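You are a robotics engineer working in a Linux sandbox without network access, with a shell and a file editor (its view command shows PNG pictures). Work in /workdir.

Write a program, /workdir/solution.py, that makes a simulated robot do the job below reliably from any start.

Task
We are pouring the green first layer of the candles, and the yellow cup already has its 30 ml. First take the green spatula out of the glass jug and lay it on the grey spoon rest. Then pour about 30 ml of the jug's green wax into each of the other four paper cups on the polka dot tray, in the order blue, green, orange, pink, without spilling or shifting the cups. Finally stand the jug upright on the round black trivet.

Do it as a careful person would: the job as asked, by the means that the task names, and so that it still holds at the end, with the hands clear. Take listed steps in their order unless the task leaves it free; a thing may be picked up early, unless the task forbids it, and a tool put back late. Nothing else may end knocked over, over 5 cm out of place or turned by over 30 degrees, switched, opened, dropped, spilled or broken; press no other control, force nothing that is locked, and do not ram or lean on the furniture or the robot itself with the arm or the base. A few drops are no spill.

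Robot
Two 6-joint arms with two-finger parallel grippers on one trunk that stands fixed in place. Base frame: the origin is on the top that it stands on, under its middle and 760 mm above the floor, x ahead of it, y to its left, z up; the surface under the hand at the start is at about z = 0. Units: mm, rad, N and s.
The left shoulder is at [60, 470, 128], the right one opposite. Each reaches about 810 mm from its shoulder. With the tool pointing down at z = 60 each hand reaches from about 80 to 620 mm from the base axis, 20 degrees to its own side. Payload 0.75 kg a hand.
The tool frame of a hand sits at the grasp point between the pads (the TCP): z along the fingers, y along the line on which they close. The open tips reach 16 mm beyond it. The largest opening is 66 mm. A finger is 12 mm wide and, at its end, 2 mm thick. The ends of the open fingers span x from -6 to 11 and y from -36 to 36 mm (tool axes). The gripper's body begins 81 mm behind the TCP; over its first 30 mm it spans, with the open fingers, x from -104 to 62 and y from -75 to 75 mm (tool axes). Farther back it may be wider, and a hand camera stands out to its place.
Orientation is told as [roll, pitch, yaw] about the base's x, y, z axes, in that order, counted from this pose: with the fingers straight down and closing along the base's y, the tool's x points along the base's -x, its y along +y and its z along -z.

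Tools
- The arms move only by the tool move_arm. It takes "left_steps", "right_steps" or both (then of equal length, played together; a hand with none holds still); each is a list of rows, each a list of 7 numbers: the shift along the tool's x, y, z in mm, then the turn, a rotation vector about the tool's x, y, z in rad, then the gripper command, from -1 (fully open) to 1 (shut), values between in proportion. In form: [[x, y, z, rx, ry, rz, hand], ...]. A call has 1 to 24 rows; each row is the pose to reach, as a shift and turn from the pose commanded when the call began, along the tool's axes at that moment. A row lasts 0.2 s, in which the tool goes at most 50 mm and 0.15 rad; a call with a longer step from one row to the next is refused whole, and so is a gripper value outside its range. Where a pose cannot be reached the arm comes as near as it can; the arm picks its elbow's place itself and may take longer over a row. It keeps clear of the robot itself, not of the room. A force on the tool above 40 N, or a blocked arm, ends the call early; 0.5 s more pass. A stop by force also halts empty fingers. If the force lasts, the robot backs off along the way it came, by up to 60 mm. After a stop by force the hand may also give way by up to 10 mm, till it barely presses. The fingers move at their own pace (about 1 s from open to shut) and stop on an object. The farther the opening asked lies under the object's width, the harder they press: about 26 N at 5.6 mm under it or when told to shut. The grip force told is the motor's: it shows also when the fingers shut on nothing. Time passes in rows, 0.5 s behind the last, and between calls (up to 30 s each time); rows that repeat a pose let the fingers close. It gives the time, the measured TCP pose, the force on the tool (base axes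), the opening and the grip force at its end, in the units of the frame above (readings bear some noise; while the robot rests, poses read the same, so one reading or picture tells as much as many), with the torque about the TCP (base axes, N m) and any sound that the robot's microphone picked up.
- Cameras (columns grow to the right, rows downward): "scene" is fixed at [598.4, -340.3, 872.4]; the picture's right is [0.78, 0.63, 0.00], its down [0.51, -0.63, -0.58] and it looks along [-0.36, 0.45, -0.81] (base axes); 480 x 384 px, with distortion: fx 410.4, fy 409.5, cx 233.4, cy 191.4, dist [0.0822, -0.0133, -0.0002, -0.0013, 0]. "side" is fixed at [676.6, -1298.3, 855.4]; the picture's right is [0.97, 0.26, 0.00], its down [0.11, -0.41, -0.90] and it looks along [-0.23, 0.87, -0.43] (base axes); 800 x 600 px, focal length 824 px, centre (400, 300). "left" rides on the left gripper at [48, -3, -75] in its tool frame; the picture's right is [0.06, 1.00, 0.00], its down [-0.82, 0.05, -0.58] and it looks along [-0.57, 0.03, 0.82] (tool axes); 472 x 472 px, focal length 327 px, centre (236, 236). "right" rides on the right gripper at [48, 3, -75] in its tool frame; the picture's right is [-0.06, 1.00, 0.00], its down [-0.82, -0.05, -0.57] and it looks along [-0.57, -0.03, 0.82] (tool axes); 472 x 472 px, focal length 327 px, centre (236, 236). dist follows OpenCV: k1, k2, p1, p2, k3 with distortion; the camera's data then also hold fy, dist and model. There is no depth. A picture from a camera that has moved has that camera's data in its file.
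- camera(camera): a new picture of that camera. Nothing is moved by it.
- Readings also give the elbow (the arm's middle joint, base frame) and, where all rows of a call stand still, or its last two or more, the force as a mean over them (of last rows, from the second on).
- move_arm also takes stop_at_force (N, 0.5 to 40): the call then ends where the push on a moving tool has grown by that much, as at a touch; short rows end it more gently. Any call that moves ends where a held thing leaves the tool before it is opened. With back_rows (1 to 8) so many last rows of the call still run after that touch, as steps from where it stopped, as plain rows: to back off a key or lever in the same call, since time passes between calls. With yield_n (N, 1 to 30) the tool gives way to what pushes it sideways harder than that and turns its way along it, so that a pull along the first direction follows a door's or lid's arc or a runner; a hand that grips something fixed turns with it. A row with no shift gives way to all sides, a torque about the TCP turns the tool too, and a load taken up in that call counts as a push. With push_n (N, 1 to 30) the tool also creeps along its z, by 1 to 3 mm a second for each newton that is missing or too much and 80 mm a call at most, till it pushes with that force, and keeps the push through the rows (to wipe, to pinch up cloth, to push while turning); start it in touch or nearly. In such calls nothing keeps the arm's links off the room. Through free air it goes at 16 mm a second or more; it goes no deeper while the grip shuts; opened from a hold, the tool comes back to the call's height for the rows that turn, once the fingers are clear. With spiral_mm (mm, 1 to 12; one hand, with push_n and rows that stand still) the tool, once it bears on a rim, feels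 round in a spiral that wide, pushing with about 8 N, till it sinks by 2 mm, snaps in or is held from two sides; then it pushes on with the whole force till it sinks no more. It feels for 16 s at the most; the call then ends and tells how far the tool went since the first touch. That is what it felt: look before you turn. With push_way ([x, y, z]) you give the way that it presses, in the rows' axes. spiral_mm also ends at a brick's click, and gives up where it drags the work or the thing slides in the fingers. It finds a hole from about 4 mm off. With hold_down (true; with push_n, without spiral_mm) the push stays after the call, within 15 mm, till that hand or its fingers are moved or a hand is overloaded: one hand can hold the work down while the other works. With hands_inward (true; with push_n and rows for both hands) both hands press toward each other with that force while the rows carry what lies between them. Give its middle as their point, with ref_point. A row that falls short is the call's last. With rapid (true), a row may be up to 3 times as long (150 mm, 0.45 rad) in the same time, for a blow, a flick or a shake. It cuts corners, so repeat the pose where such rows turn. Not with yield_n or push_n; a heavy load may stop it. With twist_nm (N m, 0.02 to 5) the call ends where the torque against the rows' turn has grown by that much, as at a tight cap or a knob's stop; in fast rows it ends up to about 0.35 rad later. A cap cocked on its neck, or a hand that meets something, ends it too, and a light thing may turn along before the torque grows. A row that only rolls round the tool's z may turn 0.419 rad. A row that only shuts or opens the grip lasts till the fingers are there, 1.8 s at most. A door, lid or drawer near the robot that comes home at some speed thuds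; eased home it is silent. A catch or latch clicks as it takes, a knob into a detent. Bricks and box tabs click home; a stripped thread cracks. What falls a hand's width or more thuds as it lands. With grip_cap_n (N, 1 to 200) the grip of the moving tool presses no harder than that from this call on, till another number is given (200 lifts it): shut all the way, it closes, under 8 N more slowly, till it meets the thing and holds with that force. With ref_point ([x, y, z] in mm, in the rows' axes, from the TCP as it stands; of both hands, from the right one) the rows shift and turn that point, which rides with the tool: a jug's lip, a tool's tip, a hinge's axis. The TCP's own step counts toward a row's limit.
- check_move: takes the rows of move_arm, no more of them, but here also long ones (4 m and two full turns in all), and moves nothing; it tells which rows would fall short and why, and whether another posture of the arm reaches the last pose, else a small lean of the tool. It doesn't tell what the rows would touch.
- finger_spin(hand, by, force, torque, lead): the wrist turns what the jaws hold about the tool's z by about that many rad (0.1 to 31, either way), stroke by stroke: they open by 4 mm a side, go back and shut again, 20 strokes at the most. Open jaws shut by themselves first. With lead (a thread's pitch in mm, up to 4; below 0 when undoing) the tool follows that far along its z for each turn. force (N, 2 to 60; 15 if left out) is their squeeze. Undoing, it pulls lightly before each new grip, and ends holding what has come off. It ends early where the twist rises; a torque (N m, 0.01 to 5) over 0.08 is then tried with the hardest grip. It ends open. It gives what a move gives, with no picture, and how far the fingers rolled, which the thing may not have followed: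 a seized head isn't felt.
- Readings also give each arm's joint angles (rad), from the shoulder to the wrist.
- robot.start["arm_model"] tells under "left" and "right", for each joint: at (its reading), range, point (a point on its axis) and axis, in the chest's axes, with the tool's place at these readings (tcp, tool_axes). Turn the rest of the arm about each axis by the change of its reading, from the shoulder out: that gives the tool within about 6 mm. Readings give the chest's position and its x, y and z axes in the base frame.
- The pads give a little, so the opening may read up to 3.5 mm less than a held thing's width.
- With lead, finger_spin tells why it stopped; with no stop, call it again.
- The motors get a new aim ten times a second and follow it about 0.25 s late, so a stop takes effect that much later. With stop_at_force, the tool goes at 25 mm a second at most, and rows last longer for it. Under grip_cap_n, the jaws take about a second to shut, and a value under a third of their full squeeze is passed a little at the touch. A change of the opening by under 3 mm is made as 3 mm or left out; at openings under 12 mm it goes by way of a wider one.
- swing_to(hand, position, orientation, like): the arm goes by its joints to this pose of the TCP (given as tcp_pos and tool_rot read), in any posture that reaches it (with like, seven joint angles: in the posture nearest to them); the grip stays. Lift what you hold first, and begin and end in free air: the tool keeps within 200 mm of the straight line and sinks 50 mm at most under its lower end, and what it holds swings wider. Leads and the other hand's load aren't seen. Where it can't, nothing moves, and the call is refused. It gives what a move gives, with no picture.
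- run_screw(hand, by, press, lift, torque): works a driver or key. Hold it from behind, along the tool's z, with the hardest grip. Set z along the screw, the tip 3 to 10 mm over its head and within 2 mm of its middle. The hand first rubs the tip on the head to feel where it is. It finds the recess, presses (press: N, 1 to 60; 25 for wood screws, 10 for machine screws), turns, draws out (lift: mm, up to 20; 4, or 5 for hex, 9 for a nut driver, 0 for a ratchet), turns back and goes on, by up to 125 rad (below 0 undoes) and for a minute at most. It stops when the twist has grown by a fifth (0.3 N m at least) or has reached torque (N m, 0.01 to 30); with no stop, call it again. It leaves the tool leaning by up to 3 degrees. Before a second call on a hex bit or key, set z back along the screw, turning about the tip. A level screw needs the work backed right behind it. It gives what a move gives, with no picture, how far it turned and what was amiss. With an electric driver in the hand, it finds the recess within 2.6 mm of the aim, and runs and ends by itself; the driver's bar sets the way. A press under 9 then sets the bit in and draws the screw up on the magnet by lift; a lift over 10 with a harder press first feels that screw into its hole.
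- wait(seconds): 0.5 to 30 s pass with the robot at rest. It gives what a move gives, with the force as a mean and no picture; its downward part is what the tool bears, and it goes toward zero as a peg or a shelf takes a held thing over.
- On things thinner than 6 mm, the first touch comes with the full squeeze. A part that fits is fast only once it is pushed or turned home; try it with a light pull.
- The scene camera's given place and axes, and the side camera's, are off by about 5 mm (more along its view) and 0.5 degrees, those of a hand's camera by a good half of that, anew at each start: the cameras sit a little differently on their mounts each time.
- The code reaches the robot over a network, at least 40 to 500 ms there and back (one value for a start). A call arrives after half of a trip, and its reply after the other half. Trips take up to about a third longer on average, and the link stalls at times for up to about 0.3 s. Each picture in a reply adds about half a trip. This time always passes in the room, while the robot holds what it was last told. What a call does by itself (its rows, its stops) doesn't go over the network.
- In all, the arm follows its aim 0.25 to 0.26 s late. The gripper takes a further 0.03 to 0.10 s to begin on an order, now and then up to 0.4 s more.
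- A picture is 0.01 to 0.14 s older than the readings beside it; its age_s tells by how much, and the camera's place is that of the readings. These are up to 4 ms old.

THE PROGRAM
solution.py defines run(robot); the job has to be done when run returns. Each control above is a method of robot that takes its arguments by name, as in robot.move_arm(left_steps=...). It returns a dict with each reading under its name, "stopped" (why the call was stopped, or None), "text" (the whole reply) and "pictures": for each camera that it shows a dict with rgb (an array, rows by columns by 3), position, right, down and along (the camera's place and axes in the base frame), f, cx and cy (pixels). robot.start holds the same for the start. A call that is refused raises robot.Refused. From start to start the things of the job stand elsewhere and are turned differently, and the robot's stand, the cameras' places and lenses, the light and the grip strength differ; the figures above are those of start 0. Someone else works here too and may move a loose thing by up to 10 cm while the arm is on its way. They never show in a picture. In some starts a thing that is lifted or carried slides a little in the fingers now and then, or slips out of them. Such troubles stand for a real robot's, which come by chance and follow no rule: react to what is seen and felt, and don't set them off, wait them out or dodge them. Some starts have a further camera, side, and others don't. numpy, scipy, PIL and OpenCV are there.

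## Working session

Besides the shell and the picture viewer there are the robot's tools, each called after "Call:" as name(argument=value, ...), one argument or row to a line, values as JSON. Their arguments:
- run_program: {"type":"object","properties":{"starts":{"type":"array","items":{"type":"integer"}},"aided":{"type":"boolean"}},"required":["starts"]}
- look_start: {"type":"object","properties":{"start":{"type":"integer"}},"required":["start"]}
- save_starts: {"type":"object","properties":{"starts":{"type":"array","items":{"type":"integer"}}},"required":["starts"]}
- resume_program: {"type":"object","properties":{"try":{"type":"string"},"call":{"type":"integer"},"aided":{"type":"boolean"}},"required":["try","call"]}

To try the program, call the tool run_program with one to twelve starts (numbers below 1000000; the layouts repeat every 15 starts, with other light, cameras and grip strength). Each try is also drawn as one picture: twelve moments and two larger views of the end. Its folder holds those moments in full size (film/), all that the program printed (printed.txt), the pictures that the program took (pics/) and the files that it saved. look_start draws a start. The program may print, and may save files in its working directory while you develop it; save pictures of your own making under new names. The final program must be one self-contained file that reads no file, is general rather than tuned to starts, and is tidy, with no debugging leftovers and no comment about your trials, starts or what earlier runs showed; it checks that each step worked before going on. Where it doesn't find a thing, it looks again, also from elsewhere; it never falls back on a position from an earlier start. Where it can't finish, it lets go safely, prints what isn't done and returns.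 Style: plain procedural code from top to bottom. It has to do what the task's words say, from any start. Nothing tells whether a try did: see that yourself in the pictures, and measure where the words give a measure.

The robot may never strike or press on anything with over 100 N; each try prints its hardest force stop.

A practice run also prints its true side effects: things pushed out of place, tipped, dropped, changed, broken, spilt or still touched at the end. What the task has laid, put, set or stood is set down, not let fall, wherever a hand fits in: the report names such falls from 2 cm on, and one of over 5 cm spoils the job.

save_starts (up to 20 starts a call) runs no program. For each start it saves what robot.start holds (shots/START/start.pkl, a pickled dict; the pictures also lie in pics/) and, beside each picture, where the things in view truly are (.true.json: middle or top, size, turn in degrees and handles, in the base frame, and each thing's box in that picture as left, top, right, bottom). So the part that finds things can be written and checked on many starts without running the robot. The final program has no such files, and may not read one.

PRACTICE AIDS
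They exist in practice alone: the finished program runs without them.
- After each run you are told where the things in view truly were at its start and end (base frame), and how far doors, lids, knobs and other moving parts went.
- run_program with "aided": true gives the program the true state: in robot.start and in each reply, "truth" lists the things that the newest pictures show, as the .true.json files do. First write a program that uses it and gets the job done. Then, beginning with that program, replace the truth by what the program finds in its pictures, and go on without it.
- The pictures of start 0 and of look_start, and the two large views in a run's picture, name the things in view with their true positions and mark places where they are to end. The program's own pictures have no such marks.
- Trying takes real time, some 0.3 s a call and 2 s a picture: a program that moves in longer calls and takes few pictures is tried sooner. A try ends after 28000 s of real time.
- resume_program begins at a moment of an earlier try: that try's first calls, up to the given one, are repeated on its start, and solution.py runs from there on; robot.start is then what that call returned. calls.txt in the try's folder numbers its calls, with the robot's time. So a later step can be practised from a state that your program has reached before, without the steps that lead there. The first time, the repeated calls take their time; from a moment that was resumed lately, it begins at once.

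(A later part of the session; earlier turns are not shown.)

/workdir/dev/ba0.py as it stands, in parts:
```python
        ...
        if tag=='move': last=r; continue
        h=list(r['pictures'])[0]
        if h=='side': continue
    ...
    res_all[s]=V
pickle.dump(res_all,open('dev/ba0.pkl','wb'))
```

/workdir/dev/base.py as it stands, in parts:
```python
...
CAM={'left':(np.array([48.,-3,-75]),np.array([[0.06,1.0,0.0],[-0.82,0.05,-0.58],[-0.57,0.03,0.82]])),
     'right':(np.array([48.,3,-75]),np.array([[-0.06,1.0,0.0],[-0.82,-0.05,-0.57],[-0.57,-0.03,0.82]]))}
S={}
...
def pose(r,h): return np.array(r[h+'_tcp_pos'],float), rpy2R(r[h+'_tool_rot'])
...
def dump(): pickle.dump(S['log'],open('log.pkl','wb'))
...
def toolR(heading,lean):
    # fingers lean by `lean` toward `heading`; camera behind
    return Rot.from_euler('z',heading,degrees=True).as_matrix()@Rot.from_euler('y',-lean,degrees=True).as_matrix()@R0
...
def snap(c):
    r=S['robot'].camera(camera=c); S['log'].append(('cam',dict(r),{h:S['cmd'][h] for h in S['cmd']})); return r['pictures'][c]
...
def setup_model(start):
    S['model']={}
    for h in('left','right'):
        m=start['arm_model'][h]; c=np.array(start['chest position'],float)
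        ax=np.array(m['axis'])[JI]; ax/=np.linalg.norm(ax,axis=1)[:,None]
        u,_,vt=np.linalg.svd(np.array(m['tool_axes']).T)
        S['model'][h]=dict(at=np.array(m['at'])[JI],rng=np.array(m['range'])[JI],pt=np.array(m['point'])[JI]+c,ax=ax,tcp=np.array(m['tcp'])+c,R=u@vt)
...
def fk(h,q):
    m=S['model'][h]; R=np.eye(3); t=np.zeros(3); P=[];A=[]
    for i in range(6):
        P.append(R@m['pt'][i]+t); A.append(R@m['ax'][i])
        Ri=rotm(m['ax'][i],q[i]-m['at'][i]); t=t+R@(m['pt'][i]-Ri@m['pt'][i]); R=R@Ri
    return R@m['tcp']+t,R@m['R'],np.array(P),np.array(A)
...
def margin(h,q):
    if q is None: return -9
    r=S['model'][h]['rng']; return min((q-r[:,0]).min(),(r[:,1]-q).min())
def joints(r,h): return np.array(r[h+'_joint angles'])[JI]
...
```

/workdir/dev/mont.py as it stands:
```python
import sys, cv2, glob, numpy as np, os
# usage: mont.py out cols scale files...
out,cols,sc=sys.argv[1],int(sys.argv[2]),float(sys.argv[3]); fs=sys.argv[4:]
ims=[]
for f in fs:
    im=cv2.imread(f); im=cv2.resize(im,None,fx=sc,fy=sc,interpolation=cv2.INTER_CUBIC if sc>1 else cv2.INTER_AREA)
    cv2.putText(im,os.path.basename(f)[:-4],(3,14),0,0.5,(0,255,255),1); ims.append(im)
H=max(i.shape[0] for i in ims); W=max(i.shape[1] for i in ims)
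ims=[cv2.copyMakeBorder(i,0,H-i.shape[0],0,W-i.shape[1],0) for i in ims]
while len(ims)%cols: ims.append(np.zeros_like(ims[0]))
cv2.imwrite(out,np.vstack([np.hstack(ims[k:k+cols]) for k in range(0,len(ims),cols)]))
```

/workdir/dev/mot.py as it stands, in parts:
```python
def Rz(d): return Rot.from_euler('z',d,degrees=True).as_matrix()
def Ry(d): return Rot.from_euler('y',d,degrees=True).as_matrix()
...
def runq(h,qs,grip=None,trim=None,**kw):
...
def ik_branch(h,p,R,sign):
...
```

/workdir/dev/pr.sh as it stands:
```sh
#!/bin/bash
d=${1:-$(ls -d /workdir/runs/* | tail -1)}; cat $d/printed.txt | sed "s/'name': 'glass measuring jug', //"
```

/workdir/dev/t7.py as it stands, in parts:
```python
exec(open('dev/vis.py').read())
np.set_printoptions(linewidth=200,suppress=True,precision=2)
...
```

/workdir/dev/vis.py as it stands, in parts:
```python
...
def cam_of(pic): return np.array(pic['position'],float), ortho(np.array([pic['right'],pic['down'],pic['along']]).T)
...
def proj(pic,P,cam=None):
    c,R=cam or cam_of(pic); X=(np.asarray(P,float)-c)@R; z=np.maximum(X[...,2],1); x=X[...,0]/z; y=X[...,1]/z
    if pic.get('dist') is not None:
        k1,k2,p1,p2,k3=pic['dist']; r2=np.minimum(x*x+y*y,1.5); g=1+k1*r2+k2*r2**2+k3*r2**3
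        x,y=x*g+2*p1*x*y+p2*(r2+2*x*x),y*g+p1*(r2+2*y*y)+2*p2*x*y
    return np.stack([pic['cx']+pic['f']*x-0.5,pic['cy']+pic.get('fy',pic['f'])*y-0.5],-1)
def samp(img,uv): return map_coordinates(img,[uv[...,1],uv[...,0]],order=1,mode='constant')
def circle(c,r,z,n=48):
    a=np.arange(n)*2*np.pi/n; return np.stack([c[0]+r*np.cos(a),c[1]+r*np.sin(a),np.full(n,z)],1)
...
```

```bash
cd /workdir; dev/pr.sh | head -22; d=$(ls -d runs/* | tail -1); L=($(ls $d/pics/*right.png)); echo ${#L[@]}; python3 dev/mont.py view/a.png 4 0.8 ${L[0]} ${L[1]} ${L[5]} ${L[7]} ${L[9]} ${L[11]} ${L[13]} ${L[14]} ${L[15]} ${L[17]} ${L[19]} ${L[20]}
```

```text
swing [0.26, 0.03, 2.28, -1.18, -0.59, 0.84] [0.255, 0.026, 0.0, 2.283, -1.161, -0.586, 0.84] None
at t 55.7 p [496.5 216.1  56.5] err [ 1.4 -0.5 -1.4] [ 0.4 -0.1  0.2] F [-4.7, 1.1, 3.2] w 22.0 g 0.0
       {'centre': [448.0, 171.0, 49.0], 'yaw': -132.0, 'tilt': 0, 'foot_top_z': [0.0, 99.0]}
gripped t 57.7 p [495.9 214.4  58.5] err [ 0.7 -2.2  0.6] [-1.1  0.7  0.5] F [-5.9, 0.0, 3.9] w 8.9 g 33.1
       {'centre': [449.0, 171.0, 50.0], 'yaw': -133.0, 'tilt': 1, 'foot_top_z': [-1.0, 101.0]}
 up t 62.7 p [495.7 217.2  92.9] err [ 0.6  0.6 -0.1] [0.2 0.2 0.2] F [-1.1, 0.3, -11.9] w 8.6 g 32.7
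       {'centre': [451.0, 173.0, 80.0], 'yaw': -131.0, 'tilt': 5, 'foot_top_z': [24.0, 136.0]}
[392.  107.9 117.4] -131.8351266567223 5.964898678280933 -0.26595943434593866
(array([348.4, -59. , 185.1]), np.float64(-174.7906027058096), np.float64(49.971654524816174), np.float64(0.2570979180648984))
       {'centre': [438.0, -51.0, 221.0], 'yaw': -173.0, 'tilt': 49, 'foot_top_z': [132.0, 309.0]}
state st.pkl t 80.8
82.6 54 347.1 -59.9 186.9 -174.8 53.7 0.5
86.4 57 347.8 -59.4 187.2 -174.6 56.9 0.3
90.5 59 347.6 -58.5 187.6 -174.8 58.9 0.4
94.5 61 346.8 -59.1 189.3 -174.6 60.6 0.5
98.4 62 347.1 -58.6 188.0 -174.9 61.7 0.4
102.2 63 347.6 -58.4 190.3 -174.6 62.8 0.6
106.1 64 346.6 -58.6 189.8 -175.0 63.7 0.6
109.9 65 346.9 -58.8 190.4 -174.8 64.5 0.7
113.8 66 346.4 -59.8 189.7 -174.6 65.5 0.7
       {'centre': [423.0, -52.0, 249.0], 'yaw': -171.0, 'tilt': 65, 'foot_top_z': [160.0, 337.0]}
       {'centre': [431.0, -47.0, 247.0], 'yaw': -170.0, 'tilt': 51, 'foot_top_z': [157.0, 337.0]}
21
```

View /workdir/view/a.png

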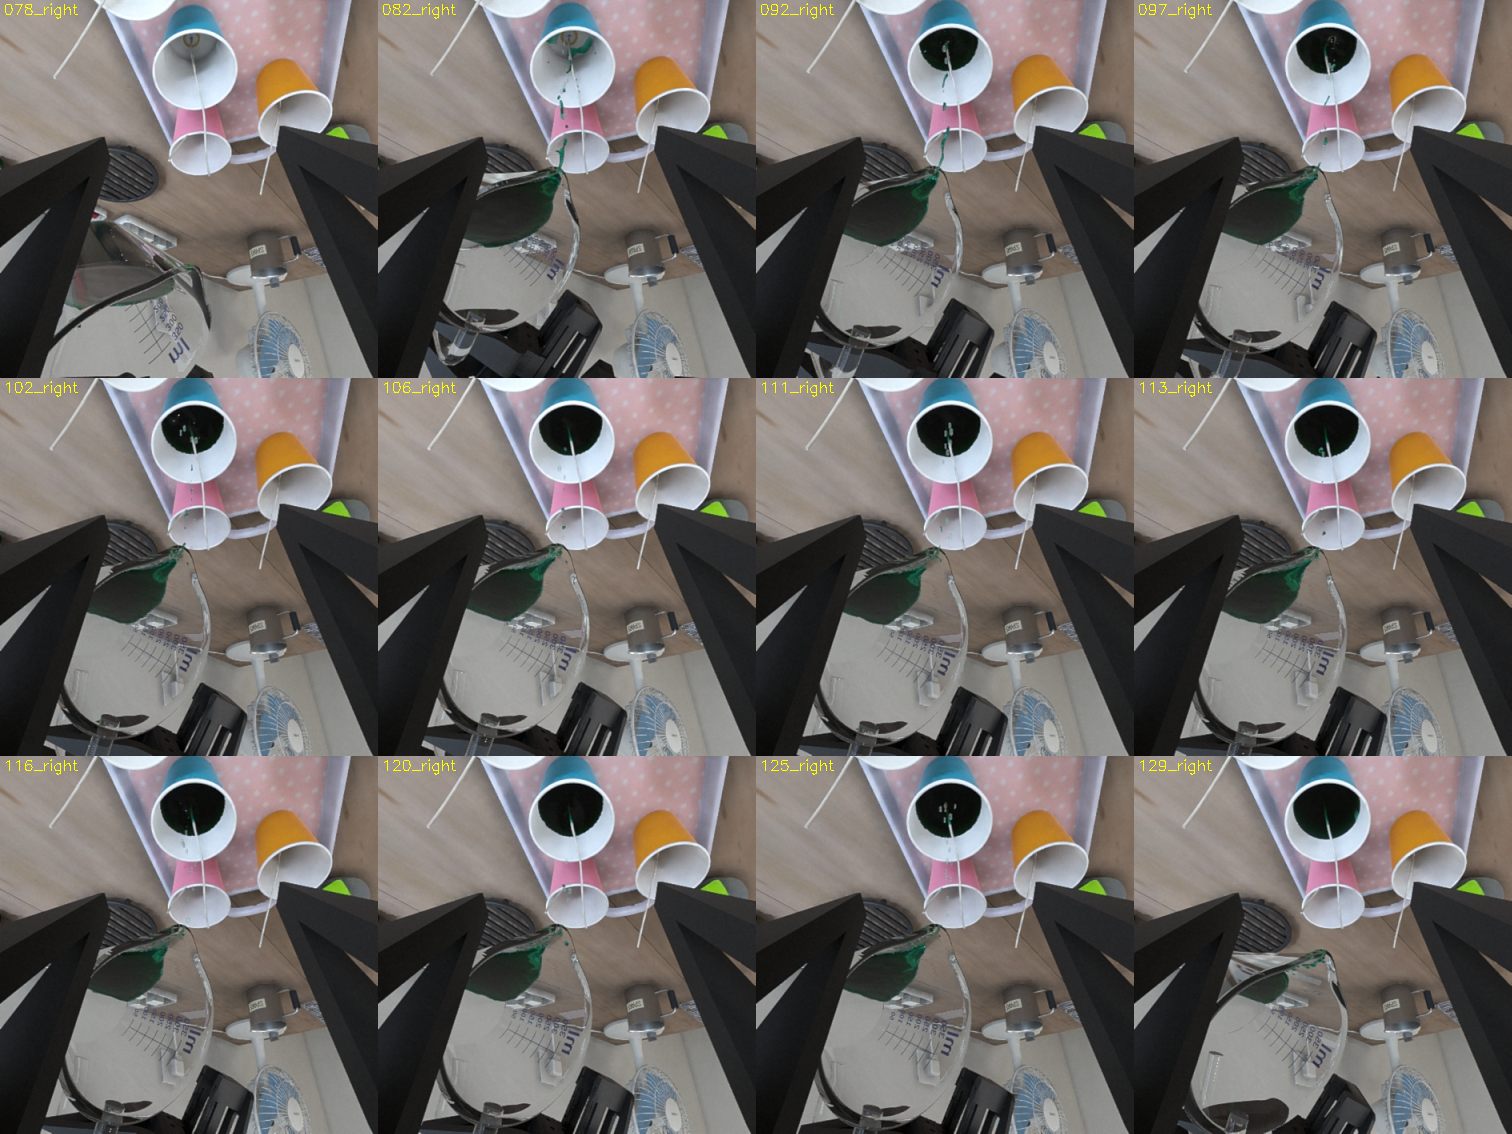

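```bash
cd /workdir; d=runs/007_start7/pics; python3 - <<'E'
import cv2,numpy as np
d='runs/007_start7/pics/'
ims=[cv2.resize(cv2.imread(d+f'{n}_right.png')[10:290,150:330],None,fx=2.4,fy=2.4,interpolation=cv2.INTER_CUBIC) for n in('078','082','092','129')]
cv2.imwrite('view/a.png',np.hstack(ims))
E
```

```text
(no output)
```

View /workdir/view/a.png

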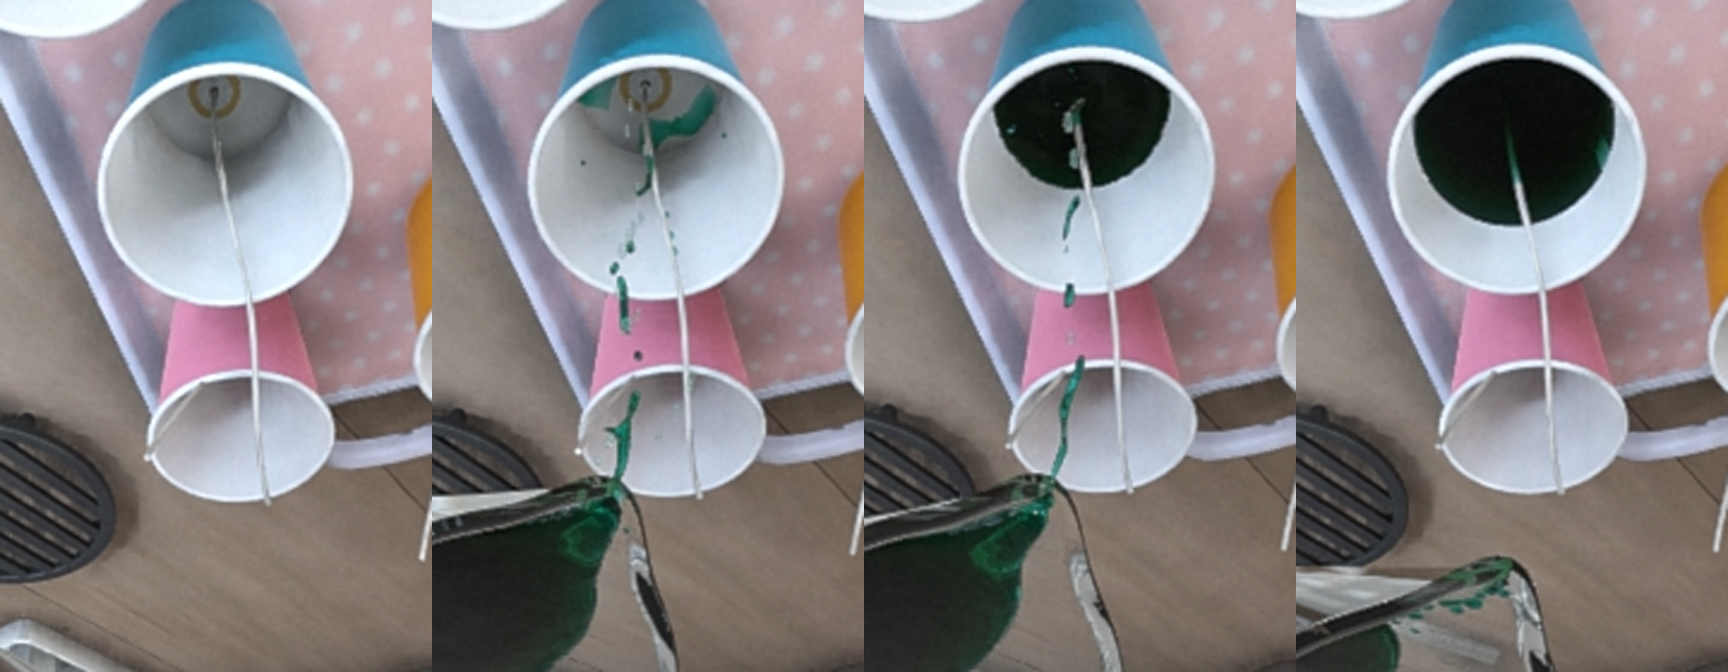

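```bash
cd /workdir; cat > dev/t8.py <<'E'
exec(open('dev/vis.py').read())
exec(open('dev/mot.py').read())
np.set_printoptions(linewidth=200,suppress=True,precision=2)
def normals(uv):
    T=np.roll(uv,-1,0)-np.roll(uv,1,0); N=np.c_[T[:,1],-T[:,0]]; N/=np.linalg.norm(N,axis=1)[:,None]
    return N*np.sign(((uv-uv.mean(0))*N).sum())
def edge(img,uv,N,w,sign,thr):
    o=np.arange(-w,w+.01,.1); U=uv[:,None]+o[None,:,None]*N[:,None]
    sc=sign*(samp(img,U-0.7*N[:,None])-samp(img,U+0.7*N[:,None])); k=sc.argmax(1)
    return uv+o[k][:,None]*N,(sc.max(1)>thr)&(k>0)&(k<len(o)-1)&((uv>4)&(uv<467)).all(1)
def fit_rim(pic,cam,c,z=84):
    g=cv2.GaussianBlur(pic['rgb'].min(2).astype(np.float32),(0,0),0.6); c=np.array([*c[:2],z],float)
    for w in(6,4,2.5,2):
        uv=proj(pic,circle(c,37.7,c[2],72),cam); N=normals(uv); t,ok=edge(g,uv,N,w,1,10)
        r=least_squares(lambda x:((proj(pic,circle(x,37.7,x[2],72),cam)-t)*N).sum(1)[ok],c,loss='cauchy',f_scale=0.4); c=r.x
    return c,ok.sum(),np.median(np.abs(r.fun))
def fit_wax(pic,cam,c):
    g=cv2.GaussianBlur(pic['rgb'].max(2).astype(np.float32),(0,0),0.6); best=(-1e9,)
    def vis(P):
        s=(c[2]-cam[0][2])/(P[:,2]-cam[0][2]); Q=cam[0]+(P-cam[0])*s[:,None]; return np.hypot(*(Q[:,:2]-c[:2]).T)<31
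    for d in np.arange(20,80,.5):
        P=circle(c,34.5-d*0.115,c[2]-d,72); uv=proj(pic,P,cam); N=normals(uv); v=vis(P)
        if v.sum()<15: continue
        s=np.mean((samp(g,uv+2*N)-samp(g,uv-2*N))[v]*(samp(g,uv-3*N)[v]<70))
        if s>best[0]: best=(s,d)
    if best[0]<20: return None
    x=np.array([34.5-best[1]*0.115,best[1]])
    for w in(4,2.5):
        P=circle(c,x[0],c[2]-x[1],72); uv=proj(pic,P,cam); N=normals(uv); t,ok=edge(g,uv,N,w,-1,15); ok&=vis(P)
        r=least_squares(lambda x:((proj(pic,circle(c,x[0],c[2]-x[1],72),cam)-t)*N).sum(1)[ok],x,loss='cauchy',f_scale=0.4); x=r.x
    return x,ok.sum(),round(np.median(np.abs(r.fun)),2)
if __name__=='__main__':
  B=pickle.load(open('dev/ba0.pkl','rb'))
  for s in(0,3,7):
    R=[]
    for v in B[s]:
        if v['h']!='right' or v['obs'] is None: continue
        uv=proj(v['pic'],circle([317,-149],38,84),v['true'])
        if uv.min()<5 or uv.max()>465: continue
        c,n,e=fit_rim(v['pic'],v['true'],[317,-149]); w=fit_wax(v['pic'],v['true'],c)
        if w and n>55 and w[1]>25: R.append([*c,*w[0],w[1]])
    print(s,len(R),'\n',np.array(R))
  st=pickle.load(open('shots/7/start.pkl','rb')); setup_model(st); x=B[7,'right']
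  L=pickle.load(open('runs/007_start7/log.pkl','rb'))
  for tag,r,c in L:
    if tag=='move': last=r; continue
    if 'right' not in r['pictures']: continue
    pic=r['pictures']['right']; q=joints(last,'right'); p1,R1=fk('right',q+x[:6])[:2]; p0,Ra=fk('right',q)[:2]; c0,Rc=cam_of(pic); dR=R1@Ra.T
    cam=(p1+dR@(c0-p0)+R1@x[6:9],Rot.from_rotvec(R1@x[9:12]).as_matrix()@dR@Rc)
    c,n,e=fit_rim(pic,cam,[333,-59]); print(last['t'],c,n,fit_wax(pic,cam,c))
E
python3 dev/t8.py
```

```text
0 6 
 [[ 319.72 -148.61   82.55   28.64   62.25   29.  ]
 [ 319.16 -148.88   83.98   28.15   60.6    32.  ]
 [ 319.37 -149.     82.2    28.64   64.07   55.  ]
 [ 318.96 -148.76   82.4    28.06   59.84   43.  ]
 [ 319.2  -149.37   82.57   28.45   62.3    30.  ]
 [ 319.27 -148.06   82.21   28.4    61.97   45.  ]]
3 1 
 [[ 317.28 -149.27   82.83   28.03   62.24   32.  ]]
7 2 
 [[ 317.79 -149.76   84.31   27.98   61.63   33.  ]
 [ 317.18 -149.18   83.33   28.26   61.48   27.  ]]
76.9 [333.15 -58.29  83.13] 72 None
80.8 [333.13 -58.2   83.32] 71 None
82.6 [333.14 -58.35  83.42] 71 (array([27.2 , 68.83]), np.int64(27), np.float64(0.21))
82.6 [333.08 -58.32  83.32] 71 (array([29.18, 62.9 ]), np.int64(29), np.float64(0.25))
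86.4 [333.09 -58.27  83.6 ] 70 (array([27.46, 54.59]), np.int64(33), np.float64(0.29))
86.4 [333.1  -58.21  83.48] 70 (array([29.16, 49.32]), np.int64(33), np.float64(0.2))
90.5 [333.15 -58.11  83.4 ] 71 (array([29.28, 45.82]), np.int64(34), np.float64(0.44))
90.5 [333.18 -58.18  83.35] 71 (array([29.49, 44.33]), np.int64(34), np.float64(0.17))
94.5 [333.09 -58.34  83.15] 71 (array([29.95, 43.79]), np.int64(34), np.float64(0.2))
94.5 [333.14 -58.25  83.02] 71 (array([30.46, 41.29]), np.int64(34), np.float64(0.23))
98.4 [333.03 -58.31  83.13] 71 (array([30.64, 40.62]), np.int64(34), np.float64(0.19))
98.4 [333.01 -58.34  83.13] 71 (array([30.43, 38.  ]), np.int64(34), np.float64(0.18))
102.2 [333.07 -58.36  83.19] 71 (array([30.42, 37.06]), np.int64(34), np.float64(0.22))
102.2 [333.03 -58.29  83.12] 71 (array([30.47, 36.08]), np.int64(34), np.float64(0.25))
106.1 [332.99 -58.3   83.1 ] 71 (array([30.62, 35.66]), np.int64(34), np.float64(0.13))
106.1 [333.15 -58.28  83.54] 71 (array([30.97, 34.9 ]), np.int64(34), np.float64(0.13))
109.9 [333.14 -58.33  83.51] 71 (array([30.91, 34.47]), np.int64(34), np.float64(0.19))
109.9 [333.13 -58.27  83.47] 71 (array([30.8 , 34.25]), np.int64(34), np.float64(0.31))
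113.8 [333.09 -58.33  83.59] 71 (array([31.21, 33.59]), np.int64(34), np.float64(0.18))
113.8 [333.2  -58.25  83.41] 71 (array([31.09, 32.1 ]), np.int64(34), np.float64(0.14))
118.5 [333.1  -58.27  83.49] 71 (array([31.53, 29.7 ]), np.int64(34), np.float64(0.1))
```

```bash
cd /workdir; cat >> dev/mot.py <<'E'
def jmove(h,q,grip=None):
    q0=S['aim'][h]; n=2
    while True:
        qs=[q0+(q-q0)*k/n for k in range(n+1)]; P=[fk(h,x)[:2] for x in qs]
        if max(np.linalg.norm(a[0]-b[0])/42+0 for a,b in zip(P,P[1:]))<1 and max(Rot.from_matrix(a[1]@b[1].T).magnitude() for a,b in zip(P,P[1:]))<0.135: break
        n+=1
    return runq(h,qs[1:]+[q],grip,np.zeros(6))
def look(h,target,turn,down,dist,absolute=False):
    sh=np.array([60,470 if h=='left' else -470]); target=np.array(target,float)
    base=0 if absolute else np.degrees(np.arctan2(target[1]-sh[1],target[0]-sh[0]))
    best=None
    for dt in(0,-10,10,-20,20,-35,35):
      for dd in(0,-7,7,-14,-22):
        for ds in(0,-30,30,60):
            hd=base+turn+dt; dn=down+dd; cost=abs(dt)/10+abs(dd)/6+abs(ds)/25
            if best and cost>=best[0]: continue
            R=toolR(hd,69-dn); cam=target-(dist+ds)*(Rz(hd)@Ry(dn)@[1,0,0]); p=cam-R@CAM[h][0]
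            if p[2]<225: continue
            q=ik_branch(h,p,R,1)
            if q is None or margin(h,q)<0.1 or q[0]>1.24 or q[2]<0.45 or q[4]<0.3: continue
            best=(cost,q,dt,dd,ds)
    if best is None: print('no view',h,target,turn,down); return
    jmove(h,best[1]); print('look',h,turn,down,dist,best[2:],np.round(best[1],1)); return snap(h)
def start3(robot):
    S['robot']=robot; setup_model(robot.start); S['log']=[]; S['dq']={h:np.zeros(6) for h in('left','right')}
    S['last']=robot.start; S['cmd']={h:pose(robot.start,h) for h in('left','right')}; S['grip']={'left':-1,'right':-1}
    S['trim']={h:np.zeros(6) for h in S['cmd']}; S['aim']={h:joints(robot.start,h) for h in S['cmd']}
E
cat > dev/e7.py <<'E'
def run(robot):
    start3(robot); PARK=np.array([0.1,-0.35,1.6,0,1.75,0.1])
    jmove('right',PARK); jmove('left',PARK); snap('scene')
    if 'side' in robot.start['pictures']: snap('side')
    T=[310,-30,70]
    for a in[(-60,55,300),(-20,45,330),(0,68,290),(30,55,270),(65,62,310)]: look('right',T,*a)
    jmove('right',PARK)
    for a in[(-65,62,310),(-30,55,270),(0,68,290),(20,45,330),(60,55,300)]: look('left',T,*a)
    look('left',[260,270,15],0,70,300); look('left',[260,270,15],-70,60,300)
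    J=[440,170,90]
    look('left',J,0,50,300); look('left',J,-70,75,230); look('left',J,70,75,230); look('left',J,0,72,230)
    look('left',[580,40,18],0,60,330)
    jmove('left',PARK)
    dump()
E
cat dev/base.py dev/mot.py dev/e7.py > solution.py
```

```text
(no output)
```

Call:
run_program(
  starts=[1,2,4,5,6,9],
)

```text
start 1: the program ran to its end; ended at 60 s after 40 calls; force stops 0; side effects: none; picture: runs/008_start1/film.png
truly, at the start (base frame, mm): silicone spatula middle [447.0, 195.0, 94.0], turned 73.0 degrees; spoon rest middle [260.0, 270.0, 15.0], turned -90.0 degrees; glass measuring jug middle [448.0, 171.0, 49.0], turned -132.0 degrees; wicked paper cup middle [333.0, -59.0, 44.0], turned 35.0 degrees; wicked paper cup middle [246.0, -58.0, 44.0], turned -50.0 degrees; wicked paper cup middle [285.0, 60.0, 44.0], turned 8.0 degrees; wicked paper cup middle [391.0, 28.0, 44.0], turned 20.0 degrees; trivet top [580.0, 40.0, 18.0], turned -90.0 degrees; steel wax pitcher middle [363.0, -576.0, 48.0], turned 60.0 degrees; candle wick middle [304.0, 37.0, 76.0]; craft stick middle [332.0, 415.0, 1.0], turned -66.0 degrees; craft stick middle [262.0, 419.0, 1.0], turned -88.0 degrees; left hot plate heat dial middle [473.0, -545.0, 43.0], turned to 210.0 degrees (shut 210.0, open 0.0); craft stick middle [232.0, 424.0, 1.0], turned -91.0 degrees; craft stick middle [287.0, 447.0, 1.0], turned -81.0 degrees; craft stick middle [247.0, 441.0, 1.0], turned -90.0 degrees
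truly, at the end (base frame, mm): silicone spatula middle [447.0, 195.0, 94.0], turned 73.0 degrees; spoon rest middle [260.0, 270.0, 15.0], turned -90.0 degrees; glass measuring jug middle [448.0, 171.0, 49.0], turned -132.0 degrees; wicked paper cup middle [333.0, -59.0, 44.0], turned 35.0 degrees; wicked paper cup middle [246.0, -58.0, 44.0], turned -50.0 degrees; wicked paper cup middle [285.0, 60.0, 44.0], turned 8.0 degrees; wicked paper cup middle [391.0, 28.0, 44.0], turned 20.0 degrees; trivet top [580.0, 40.0, 18.0], turned -90.0 degrees; steel wax pitcher middle [363.0, -576.0, 48.0], turned 60.0 degrees; craft stick middle [332.0, 415.0, 1.0], turned -66.0 degrees; steel wax pitcher middle [477.0, 456.0, 48.0], turned 10.0 degrees; craft stick middle [287.0, 447.0, 1.0], turned -81.0 degrees; craft stick middle [262.0, 419.0, 1.0], turned -88.0 degrees; left hot plate heat dial middle [473.0, -545.0, 43.0], turned to 210.0 degrees (shut 210.0, open 0.0); craft stick middle [247.0, 441.0, 1.0], turned -90.0 degrees; craft stick middle [232.0, 424.0, 1.0], turned -91.0 degrees
truly, parts that move: left hot plate heat dial turns from 210 (shut) to 0 (open) degrees: 210 at the start, 210 to 210 on the way, 210 at the end
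look right -60 55 300 (10, 7, 0) [ 1.2  0.3  1.  -0.1  1.7  1. ]
look right -20 45 330 (10, 0, 0) [ 1.2 -0.3  1.8 -0.1  1.2  0.3]
look right 0 68 290 (0, 0, 0) [ 1.   0.3  1.   0.   1.8 -0. ]
look right 30 55 270 (0, 0, 0) [ 0.9  0.1  1.4  0.2  1.4 -0.7]
look right 65 62 310 (0, 0, 0) [ 0.8  0.5  0.7  0.1  1.9 -1.3]
look left -65 62 310 (20, 0, 0) [ 0.9  0.6  0.5  0.1  1.9 -0.9]
look left -30 55 270 (0, 0, 0) [ 0.9  0.3  1.2  0.2  1.5 -0.7]
look left 0 68 290 (0, 0, 0) [ 1.1  0.6  0.5  0.   2.  -0. ]
look left 20 45 330 (-10, 0, 0) [ 1.2 -0.1  1.7 -0.1  1.2  0.3]
look left 60 55 300 (-20, 7, -30) [ 1.2  0.5  0.8 -0.1  1.7  0.8]
look left 0 70 300 (0, 7, 0) [ 0.8 -0.3  1.9 -0.   1.7 -0. ]
look left -70 60 300 (0, 0, 30) [ 0.3 -0.3  1.9  0.2  1.6 -1.7]
look left 0 50 300 (0, 0, 0) [ 0.7 -0.2  1.7  0.   1.3 -0. ]
look left -70 75 230 (0, 0, 0) [ 0.7  0.5  0.8 -0.1  1.8 -1.2]
look left 70 75 230 (0, 0, 0) [0.7 0.5 0.9 0.1 1.8 1.2]
look left 0 72 230 (0, 0, 0) [ 0.7  0.4  1.  -0.   1.8 -0. ]
look left 0 60 330 (0, -7, 30) [ 0.7  0.4  1.   0.   1.5 -0. ]

start 2: the program ran to its end; ended at 82 s after 40 calls; force stops 0; side effects: none; picture: runs/008_start2/film.png
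truly, at the start (base frame, mm): silicone spatula middle [447.0, 195.0, 94.0], turned 73.0 degrees; spoon rest middle [260.0, 270.0, 15.0], turned -90.0 degrees; glass measuring jug middle [448.0, 171.0, 49.0], turned -132.0 degrees; wicked paper cup middle [333.0, -59.0, 44.0], turned 35.0 degrees; wicked paper cup middle [246.0, -58.0, 44.0], turned -50.0 degrees; wicked paper cup middle [283.0, 57.0, 44.0], turned -120.0 degrees; wicked paper cup middle [391.0, 28.0, 44.0], turned 20.0 degrees; trivet top [580.0, 40.0, 18.0], turned -90.0 degrees; candle wick middle [348.0, -32.0, 80.0]; candle wick middle [218.0, -66.0, 68.0]; candle wick middle [347.0, -146.0, 82.0]; candle wick middle [385.0, -8.0, 77.0]; candle wick middle [253.0, 56.0, 76.0]; wicked paper cup middle [317.0, -149.0, 44.0], turned -65.0 degrees; polka dot tray middle [303.0, -29.0, 20.0], turned -112.0 degrees; craft stick middle [332.0, 415.0, 1.0], turned -66.0 degrees
truly, at the end (base frame, mm): silicone spatula middle [447.0, 195.0, 94.0], turned 73.0 degrees; spoon rest middle [260.0, 270.0, 15.0], turned -90.0 degrees; glass measuring jug middle [448.0, 171.0, 49.0], turned -132.0 degrees; wicked paper cup middle [333.0, -59.0, 44.0], turned 35.0 degrees; wicked paper cup middle [246.0, -58.0, 44.0], turned -50.0 degrees; wicked paper cup middle [283.0, 57.0, 44.0], turned -120.0 degrees; wicked paper cup middle [391.0, 28.0, 44.0], turned 20.0 degrees; trivet top [580.0, 40.0, 18.0], turned -90.0 degrees; steel wax pitcher middle [363.0, -576.0, 48.0], turned 60.0 degrees; craft stick middle [332.0, 415.0, 1.0], turned -66.0 degrees; steel wax pitcher middle [477.0, 456.0, 48.0], turned 10.0 degrees; craft stick middle [287.0, 447.0, 1.0], turned -81.0 degrees; craft stick middle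 [262.0, 419.0, 1.0], turned -88.0 degrees; craft stick middle [247.0, 441.0, 1.0], turned -90.0 degrees; left hot plate heat dial middle [473.0, -545.0, 43.0], turned to 210.0 degrees (shut 210.0, open 0.0); craft stick middle [233.0, 424.0, 1.0], turned -92.0 degrees
truly, parts that move: left hot plate heat dial turns from 210 (shut) to 0 (open) degrees: 210 at the start, 210 to 210 on the way, 210 at the end
look right -60 55 300 (10, 7, 0) [ 1.2  0.3  1.  -0.1  1.7  1. ]
look right -20 45 330 (10, 0, 0) [ 1.2 -0.3  1.8 -0.1  1.2  0.3]
look right 0 68 290 (0, 0, 0) [ 1.   0.3  1.   0.   1.8 -0. ]
look right 30 55 270 (0, 0, 0) [ 0.9  0.1  1.4  0.2  1.4 -0.7]
look right 65 62 310 (0, 0, 0) [ 0.8  0.5  0.7  0.1  1.9 -1.3]
look left -65 62 310 (20, 0, 0) [ 0.9  0.6  0.5  0.1  2.  -0.9]
look left -30 55 270 (0, 0, 0) [ 0.9  0.3  1.2  0.2  1.5 -0.7]
look left 0 68 290 (0, 0, 0) [ 1.1  0.6  0.5 -0.   2.  -0. ]
look left 20 45 330 (-10, 0, 0) [ 1.2 -0.1  1.7 -0.1  1.2  0.3]
look left 60 55 300 (-20, 7, -30) [ 1.2  0.5  0.8 -0.1  1.7  0.8]
look left 0 70 300 (0, 7, 0) [ 0.8 -0.3  1.9 -0.   1.7 -0. ]
look left -70 60 300 (0, 0, 30) [ 0.3 -0.3  1.9  0.2  1.6 -1.7]
look left 0 50 300 (0, 0, 0) [ 0.7 -0.2  1.7  0.   1.3 -0. ]
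look left -70 75 230 (0, 0, 0) [ 0.7  0.5  0.8 -0.1  1.8 -1.2]
look left 70 75 230 (0, 0, 0) [0.7 0.5 0.9 0.1 1.8 1.2]
look left 0 72 230 (0, 0, 0) [ 0.7  0.4  1.  -0.   1.8 -0. ]
look left 0 60 330 (0, -7, 30) [ 0.7  0.4  0.9  0.   1.5 -0. ]

start 4: the program ran to its end; ended at 78 s after 40 calls; force stops 0; side effects: none; picture: runs/008_start4/film.png
truly, at the start (base frame, mm): silicone spatula middle [447.0, 195.0, 94.0], turned 73.0 degrees; spoon rest middle [260.0, 270.0, 15.0], turned -90.0 degrees; glass measuring jug middle [448.0, 171.0, 49.0], turned -132.0 degrees; wicked paper cup middle [333.0, -59.0, 44.0], turned 35.0 degrees; wicked paper cup middle [246.0, -58.0, 44.0], turned -50.0 degrees; wicked paper cup middle [282.0, 57.0, 44.0], turned 34.0 degrees; wicked paper cup middle [391.0, 28.0, 44.0], turned 20.0 degrees; trivet top [580.0, 40.0, 18.0], turned -90.0 degrees; candle wick middle [348.0, -32.0, 80.0]; candle wick middle [347.0, -146.0, 82.0]; candle wick middle [218.0, -66.0, 68.0]; candle wick middle [385.0, -8.0, 77.0]; candle wick middle [309.0, 45.0, 76.0]; wicked paper cup middle [317.0, -149.0, 44.0], turned -65.0 degrees; polka dot tray middle [303.0, -29.0, 20.0], turned -112.0 degrees; craft stick middle [332.0, 415.0, 1.0], turned -66.0 degrees
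truly, at the end (base frame, mm): silicone spatula middle [447.0, 195.0, 94.0], turned 73.0 degrees; spoon rest middle [260.0, 270.0, 15.0], turned -90.0 degrees; glass measuring jug middle [448.0, 171.0, 49.0], turned -132.0 degrees; wicked paper cup middle [333.0, -59.0, 44.0], turned 35.0 degrees; wicked paper cup middle [246.0, -58.0, 44.0], turned -50.0 degrees; wicked paper cup middle [282.0, 57.0, 44.0], turned 34.0 degrees; wicked paper cup middle [391.0, 28.0, 44.0], turned 20.0 degrees; trivet top [580.0, 40.0, 18.0], turned -90.0 degrees; steel wax pitcher middle [363.0, -576.0, 48.0], turned 60.0 degrees; craft stick middle [332.0, 415.0, 1.0], turned -66.0 degrees; craft stick middle [287.0, 447.0, 1.0], turned -81.0 degrees; steel wax pitcher middle [477.0, 456.0, 48.0], turned 10.0 degrees; left hot plate heat dial middle [473.0, -545.0, 43.0], turned to 210.0 degrees (shut 210.0, open 0.0); craft stick middle [262.0, 419.0, 1.0], turned -88.0 degrees; craft stick middle [247.0, 441.0, 1.0], turned -90.0 degrees; craft stick middle [233.0, 424.0, 1.0], turned -92.0 degrees
truly, parts that move: left hot plate heat dial turns from 210 (shut) to 0 (open) degrees: 210 at the start, 210 to 210 on the way, 210 at the end
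look right -60 55 300 (10, 7, 0) [ 1.2  0.3  1.  -0.1  1.7  1. ]
look right -20 45 330 (10, 0, 0) [ 1.2 -0.3  1.8 -0.1  1.2  0.3]
look right 0 68 290 (0, 0, 0) [ 1.   0.3  1.   0.   1.8 -0. ]
look right 30 55 270 (0, 0, 0) [ 0.9  0.1  1.4  0.2  1.4 -0.7]
look right 65 62 310 (0, 0, 0) [ 0.8  0.5  0.7  0.1  1.9 -1.3]
look left -65 62 310 (20, 0, 0) [ 0.9  0.6  0.5  0.1  2.  -0.9]
look left -30 55 270 (0, 0, 0) [ 0.9  0.3  1.2  0.2  1.5 -0.7]
look left 0 68 290 (0, 0, 0) [ 1.1  0.6  0.5  0.   2.  -0. ]
look left 20 45 330 (-10, 0, 0) [ 1.2 -0.1  1.7 -0.1  1.2  0.3]
look left 60 55 300 (-20, 7, -30) [ 1.2  0.5  0.8 -0.1  1.7  0.8]
look left 0 70 300 (0, 7, 0) [ 0.8 -0.3  1.9 -0.   1.7 -0. ]
look left -70 60 300 (0, 0, 30) [ 0.3 -0.3  1.9  0.2  1.6 -1.7]
look left 0 50 300 (0, 0, 0) [ 0.7 -0.2  1.7  0.   1.3 -0. ]
look left -70 75 230 (0, 0, 0) [ 0.7  0.5  0.8 -0.1  1.8 -1.2]
look left 70 75 230 (0, 0, 0) [0.7 0.5 0.9 0.1 1.8 1.2]
look left 0 72 230 (0, 0, 0) [ 0.7  0.4  1.  -0.   1.8 -0. ]
look left 0 60 330 (0, -7, 30) [ 0.7  0.4  0.9  0.   1.5 -0. ]

start 5: the program ran to its end; ended at 61 s after 40 calls; force stops 0; side effects: none; picture: runs/008_start5/film.png
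truly, at the start (base frame, mm): silicone spatula middle [447.0, 195.0, 94.0], turned 73.0 degrees; spoon rest middle [260.0, 270.0, 15.0], turned -90.0 degrees; glass measuring jug middle [448.0, 171.0, 49.0], turned -132.0 degrees; wicked paper cup middle [333.0, -59.0, 44.0], turned 35.0 degrees; wicked paper cup middle [246.0, -58.0, 44.0], turned -50.0 degrees; wicked paper cup middle [291.0, 54.0, 44.0], turned 1.0 degrees; wicked paper cup middle [391.0, 28.0, 44.0], turned 20.0 degrees; trivet top [580.0, 40.0, 18.0], turned -90.0 degrees; candle wick middle [348.0, -32.0, 80.0]; candle wick middle [218.0, -66.0, 68.0]; candle wick middle [347.0, -146.0, 82.0]; candle wick middle [307.0, 29.0, 76.0]; candle wick middle [385.0, -8.0, 77.0]; wicked paper cup middle [317.0, -149.0, 44.0], turned -65.0 degrees; polka dot tray middle [303.0, -29.0, 20.0], turned -112.0 degrees; craft stick middle [262.0, 419.0, 1.0], turned -88.0 degrees
truly, at the end (base frame, mm): silicone spatula middle [447.0, 195.0, 94.0], turned 73.0 degrees; spoon rest middle [260.0, 270.0, 15.0], turned -90.0 degrees; glass measuring jug middle [448.0, 171.0, 49.0], turned -132.0 degrees; wicked paper cup middle [333.0, -59.0, 44.0], turned 35.0 degrees; wicked paper cup middle [246.0, -58.0, 44.0], turned -50.0 degrees; wicked paper cup middle [291.0, 54.0, 44.0], turned 1.0 degrees; wicked paper cup middle [391.0, 28.0, 44.0], turned 20.0 degrees; trivet top [580.0, 40.0, 18.0], turned -90.0 degrees; steel wax pitcher middle [363.0, -576.0, 48.0], turned 60.0 degrees; craft stick middle [332.0, 415.0, 1.0], turned -66.0 degrees; craft stick middle [287.0, 447.0, 1.0], turned -81.0 degrees; steel wax pitcher middle [477.0, 456.0, 48.0], turned 10.0 degrees; left hot plate heat dial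 middle [473.0, -545.0, 43.0], turned to 210.0 degrees (shut 210.0, open 0.0); craft stick middle [262.0, 419.0, 1.0], turned -88.0 degrees; craft stick middle [247.0, 441.0, 1.0], turned -90.0 degrees; craft stick middle [233.0, 424.0, 1.0], turned -92.0 degrees
truly, parts that move: left hot plate heat dial turns from 210 (shut) to 0 (open) degrees: 210 at the start, 210 to 210 on the way, 210 at the end
look right -60 55 300 (10, 7, 0) [ 1.2  0.3  1.  -0.1  1.7  1. ]
look right -20 45 330 (10, 0, 0) [ 1.2 -0.3  1.8 -0.1  1.2  0.3]
look right 0 68 290 (0, 0, 0) [ 1.   0.3  1.   0.   1.8 -0. ]
look right 30 55 270 (0, 0, 0) [ 0.9  0.1  1.4  0.2  1.4 -0.7]
look right 65 62 310 (0, 0, 0) [ 0.8  0.5  0.7  0.1  1.9 -1.3]
look left -65 62 310 (20, 0, 0) [ 0.9  0.6  0.5  0.1  2.  -0.9]
look left -30 55 270 (0, 0, 0) [ 0.9  0.3  1.2  0.2  1.5 -0.7]
look left 0 68 290 (0, 0, 0) [ 1.1  0.6  0.5  0.   2.  -0. ]
look left 20 45 330 (-10, 0, 0) [ 1.2 -0.1  1.7 -0.1  1.2  0.3]
look left 60 55 300 (-20, 7, -30) [ 1.2  0.5  0.8 -0.1  1.7  0.8]
look left 0 70 300 (0, 7, 0) [ 0.8 -0.3  1.9 -0.   1.7 -0. ]
look left -70 60 300 (0, 0, 30) [ 0.3 -0.3  1.9  0.2  1.6 -1.7]
look left 0 50 300 (0, 0, 0) [ 0.7 -0.2  1.7  0.   1.3 -0. ]
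look left -70 75 230 (0, 0, 0) [ 0.7  0.5  0.8 -0.1  1.8 -1.2]
look left 70 75 230 (0, 0, 0) [0.7 0.5 0.9 0.1 1.8 1.2]
look left 0 72 230 (0, 0, 0) [ 0.7  0.4  1.  -0.   1.8 -0. ]
look left 0 60 330 (0, -7, 30) [ 0.7  0.4  0.9  0.   1.5 -0. ]

start 6: the program ran to its end; ended at 59 s after 40 calls; force stops 0; side effects: none; picture: runs/008_start6/film.png
truly, at the start (base frame, mm): silicone spatula middle [447.0, 195.0, 94.0], turned 73.0 degrees; spoon rest middle [260.0, 270.0, 15.0], turned -90.0 degrees; glass measuring jug middle [448.0, 171.0, 49.0], turned -132.0 degrees; wicked paper cup middle [333.0, -59.0, 44.0], turned 35.0 degrees; wicked paper cup middle [246.0, -58.0, 44.0], turned -50.0 degrees; wicked paper cup middle [283.0, 74.0, 44.0], turned 84.0 degrees; wicked paper cup middle [391.0, 28.0, 44.0], turned 20.0 degrees; trivet top [580.0, 40.0, 18.0], turned -90.0 degrees; candle wick middle [310.0, 87.0, 76.0]; candle wick middle [385.0, -8.0, 77.0]; candle wick middle [348.0, -31.0, 80.0]; steel wax pitcher middle [363.0, -576.0, 48.0], turned 60.0 degrees; left hot plate heat dial middle [473.0, -545.0, 43.0], turned to 210.0 degrees (shut 210.0, open 0.0); candle wick middle [218.0, -66.0, 68.0]; polka dot tray middle [303.0, -29.0, 20.0], turned -112.0 degrees; craft stick middle [332.0, 415.0, 1.0], turned -66.0 degrees
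truly, at the end (base frame, mm): silicone spatula middle [447.0, 195.0, 94.0], turned 73.0 degrees; spoon rest middle [260.0, 270.0, 15.0], turned -90.0 degrees; glass measuring jug middle [448.0, 171.0, 49.0], turned -132.0 degrees; wicked paper cup middle [333.0, -59.0, 44.0], turned 35.0 degrees; wicked paper cup middle [246.0, -58.0, 44.0], turned -50.0 degrees; wicked paper cup middle [283.0, 74.0, 44.0], turned 84.0 degrees; wicked paper cup middle [391.0, 28.0, 44.0], turned 20.0 degrees; trivet top [580.0, 40.0, 18.0], turned -90.0 degrees; steel wax pitcher middle [363.0, -576.0, 48.0], turned 60.0 degrees; steel wax pitcher middle [477.0, 456.0, 48.0], turned 10.0 degrees; craft stick middle [332.0, 415.0, 1.0], turned -66.0 degrees; craft stick middle [287.0, 447.0, 1.0], turned -81.0 degrees; craft stick middle [262.0, 419.0, 1.0], turned -88.0 degrees; left hot plate heat dial middle [473.0, -545.0, 43.0], turned to 210.0 degrees (shut 210.0, open 0.0); craft stick middle [247.0, 441.0, 1.0], turned -90.0 degrees; craft stick middle [232.0, 424.0, 1.0], turned -91.0 degrees
truly, parts that move: left hot plate heat dial turns from 210 (shut) to 0 (open) degrees: 210 at the start, 210 to 210 on the way, 210 at the end
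look right -60 55 300 (10, 7, 0) [ 1.2  0.3  1.  -0.1  1.7  1. ]
look right -20 45 330 (10, 0, 0) [ 1.2 -0.3  1.8 -0.1  1.2  0.3]
look right 0 68 290 (0, 0, 0) [ 1.   0.3  1.   0.   1.8 -0. ]
look right 30 55 270 (0, 0, 0) [ 0.9  0.1  1.4  0.2  1.4 -0.7]
look right 65 62 310 (0, 0, 0) [ 0.8  0.5  0.7  0.1  1.9 -1.3]
look left -65 62 310 (20, 0, 0) [ 0.9  0.6  0.5  0.1  2.  -0.9]
look left -30 55 270 (0, 0, 0) [ 0.9  0.3  1.2  0.2  1.5 -0.7]
look left 0 68 290 (0, 0, 0) [ 1.1  0.6  0.5  0.   2.  -0. ]
look left 20 45 330 (-10, 0, 0) [ 1.2 -0.1  1.7 -0.1  1.2  0.3]
look left 60 55 300 (-20, 7, -30) [ 1.2  0.5  0.8 -0.1  1.7  0.8]
look left 0 70 300 (0, 7, 0) [ 0.8 -0.3  1.9 -0.   1.7 -0. ]
look left -70 60 300 (0, 0, 30) [ 0.3 -0.3  1.9  0.2  1.6 -1.7]
look left 0 50 300 (0, 0, 0) [ 0.7 -0.2  1.7  0.   1.3 -0. ]
look left -70 75 230 (0, 0, 0) [ 0.7  0.5  0.8 -0.1  1.8 -1.2]
look left 70 75 230 (0, 0, 0) [0.7 0.5 0.9 0.1 1.8 1.2]
look left 0 72 230 (0, 0, 0) [ 0.7  0.4  1.  -0.   1.8 -0. ]
look left 0 60 330 (0, -7, 30) [ 0.7  0.4  0.9  0.   1.5 -0. ]

start 9: the program ran to its end; ended at 70 s after 40 calls; force stops 0; side effects: none; picture: runs/008_start9/film.png
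truly, at the start (base frame, mm): silicone spatula middle [447.0, 195.0, 94.0], turned 73.0 degrees; spoon rest middle [260.0, 270.0, 15.0], turned -90.0 degrees; glass measuring jug middle [448.0, 171.0, 49.0], turned -132.0 degrees; wicked paper cup middle [333.0, -59.0, 44.0], turned 35.0 degrees; wicked paper cup middle [246.0, -58.0, 44.0], turned -50.0 degrees; wicked paper cup middle [280.0, 60.0, 44.0], turned 99.0 degrees; wicked paper cup middle [391.0, 28.0, 44.0], turned 20.0 degrees; trivet top [580.0, 40.0, 18.0], turned -90.0 degrees; candle wick middle [348.0, -32.0, 80.0]; candle wick middle [218.0, -66.0, 68.0]; candle wick middle [347.0, -146.0, 82.0]; candle wick middle [385.0, -8.0, 77.0]; candle wick middle [303.0, 79.0, 76.0]; wicked paper cup middle [317.0, -149.0, 44.0], turned -65.0 degrees; polka dot tray middle [303.0, -29.0, 20.0], turned -112.0 degrees; craft stick middle [332.0, 415.0, 1.0], turned -66.0 degrees
truly, at the end (base frame, mm): silicone spatula middle [447.0, 195.0, 94.0], turned 73.0 degrees; spoon rest middle [260.0, 270.0, 15.0], turned -90.0 degrees; glass measuring jug middle [448.0, 171.0, 49.0], turned -132.0 degrees; wicked paper cup middle [333.0, -59.0, 44.0], turned 35.0 degrees; wicked paper cup middle [246.0, -58.0, 44.0], turned -50.0 degrees; wicked paper cup middle [280.0, 60.0, 44.0], turned 99.0 degrees; wicked paper cup middle [391.0, 28.0, 44.0], turned 20.0 degrees; trivet top [580.0, 40.0, 18.0], turned -90.0 degrees; steel wax pitcher middle [363.0, -576.0, 48.0], turned 60.0 degrees; steel wax pitcher middle [477.0, 456.0, 48.0], turned 10.0 degrees; craft stick middle [332.0, 415.0, 1.0], turned -66.0 degrees; craft stick middle [287.0, 447.0, 1.0], turned -81.0 degrees; craft stick middle [262.0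, 419.0, 1.0], turned -88.0 degrees; craft stick middle [247.0, 441.0, 1.0], turned -90.0 degrees; left hot plate heat dial middle [473.0, -545.0, 43.0], turned to 210.0 degrees (shut 210.0, open 0.0); craft stick middle [233.0, 424.0, 1.0], turned -92.0 degrees
truly, parts that move: left hot plate heat dial turns from 210 (shut) to 0 (open) degrees: 210 at the start, 210 to 210 on the way, 210 at the end
look right -60 55 300 (10, 7, 0) [ 1.2  0.3  1.  -0.1  1.7  1. ]
look right -20 45 330 (10, 0, 0) [ 1.2 -0.3  1.8 -0.1  1.2  0.3]
look right 0 68 290 (0, 0, 0) [ 1.   0.3  1.   0.   1.8 -0. ]
look right 30 55 270 (0, 0, 0) [ 0.9  0.1  1.4  0.2  1.4 -0.7]
look right 65 62 310 (0, 0, 0) [ 0.8  0.5  0.7  0.1  1.9 -1.3]
look left -65 62 310 (20, 0, 0) [ 0.9  0.6  0.5  0.1  2.  -0.9]
look left -30 55 270 (0, 0, 0) [ 0.9  0.3  1.2  0.2  1.5 -0.7]
look left 0 68 290 (0, 0, 0) [ 1.1  0.6  0.5  0.   2.  -0. ]
look left 20 45 330 (-10, 0, 0) [ 1.2 -0.1  1.7 -0.1  1.2  0.3]
look left 60 55 300 (-20, 7, -30) [ 1.2  0.5  0.8 -0.1  1.7  0.8]
look left 0 70 300 (0, 7, 0) [ 0.8 -0.3  1.9 -0.   1.7 -0. ]
look left -70 60 300 (0, 0, 30) [ 0.3 -0.3  1.9  0.2  1.6 -1.7]
look left 0 50 300 (0, 0, 0) [ 0.7 -0.2  1.7  0.   1.3 -0. ]
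look left -70 75 230 (0, 0, 0) [ 0.7  0.5  0.8 -0.1  1.8 -1.2]
look left 70 75 230 (0, 0, 0) [0.7 0.5 0.9 0.1 1.8 1.2]
look left 0 72 230 (0, 0, 0) [ 0.7  0.4  1.  -0.   1.8 -0. ]
look left 0 60 330 (0, -7, 30) [ 0.7  0.4  0.9  0.   1.5 -0. ]
```

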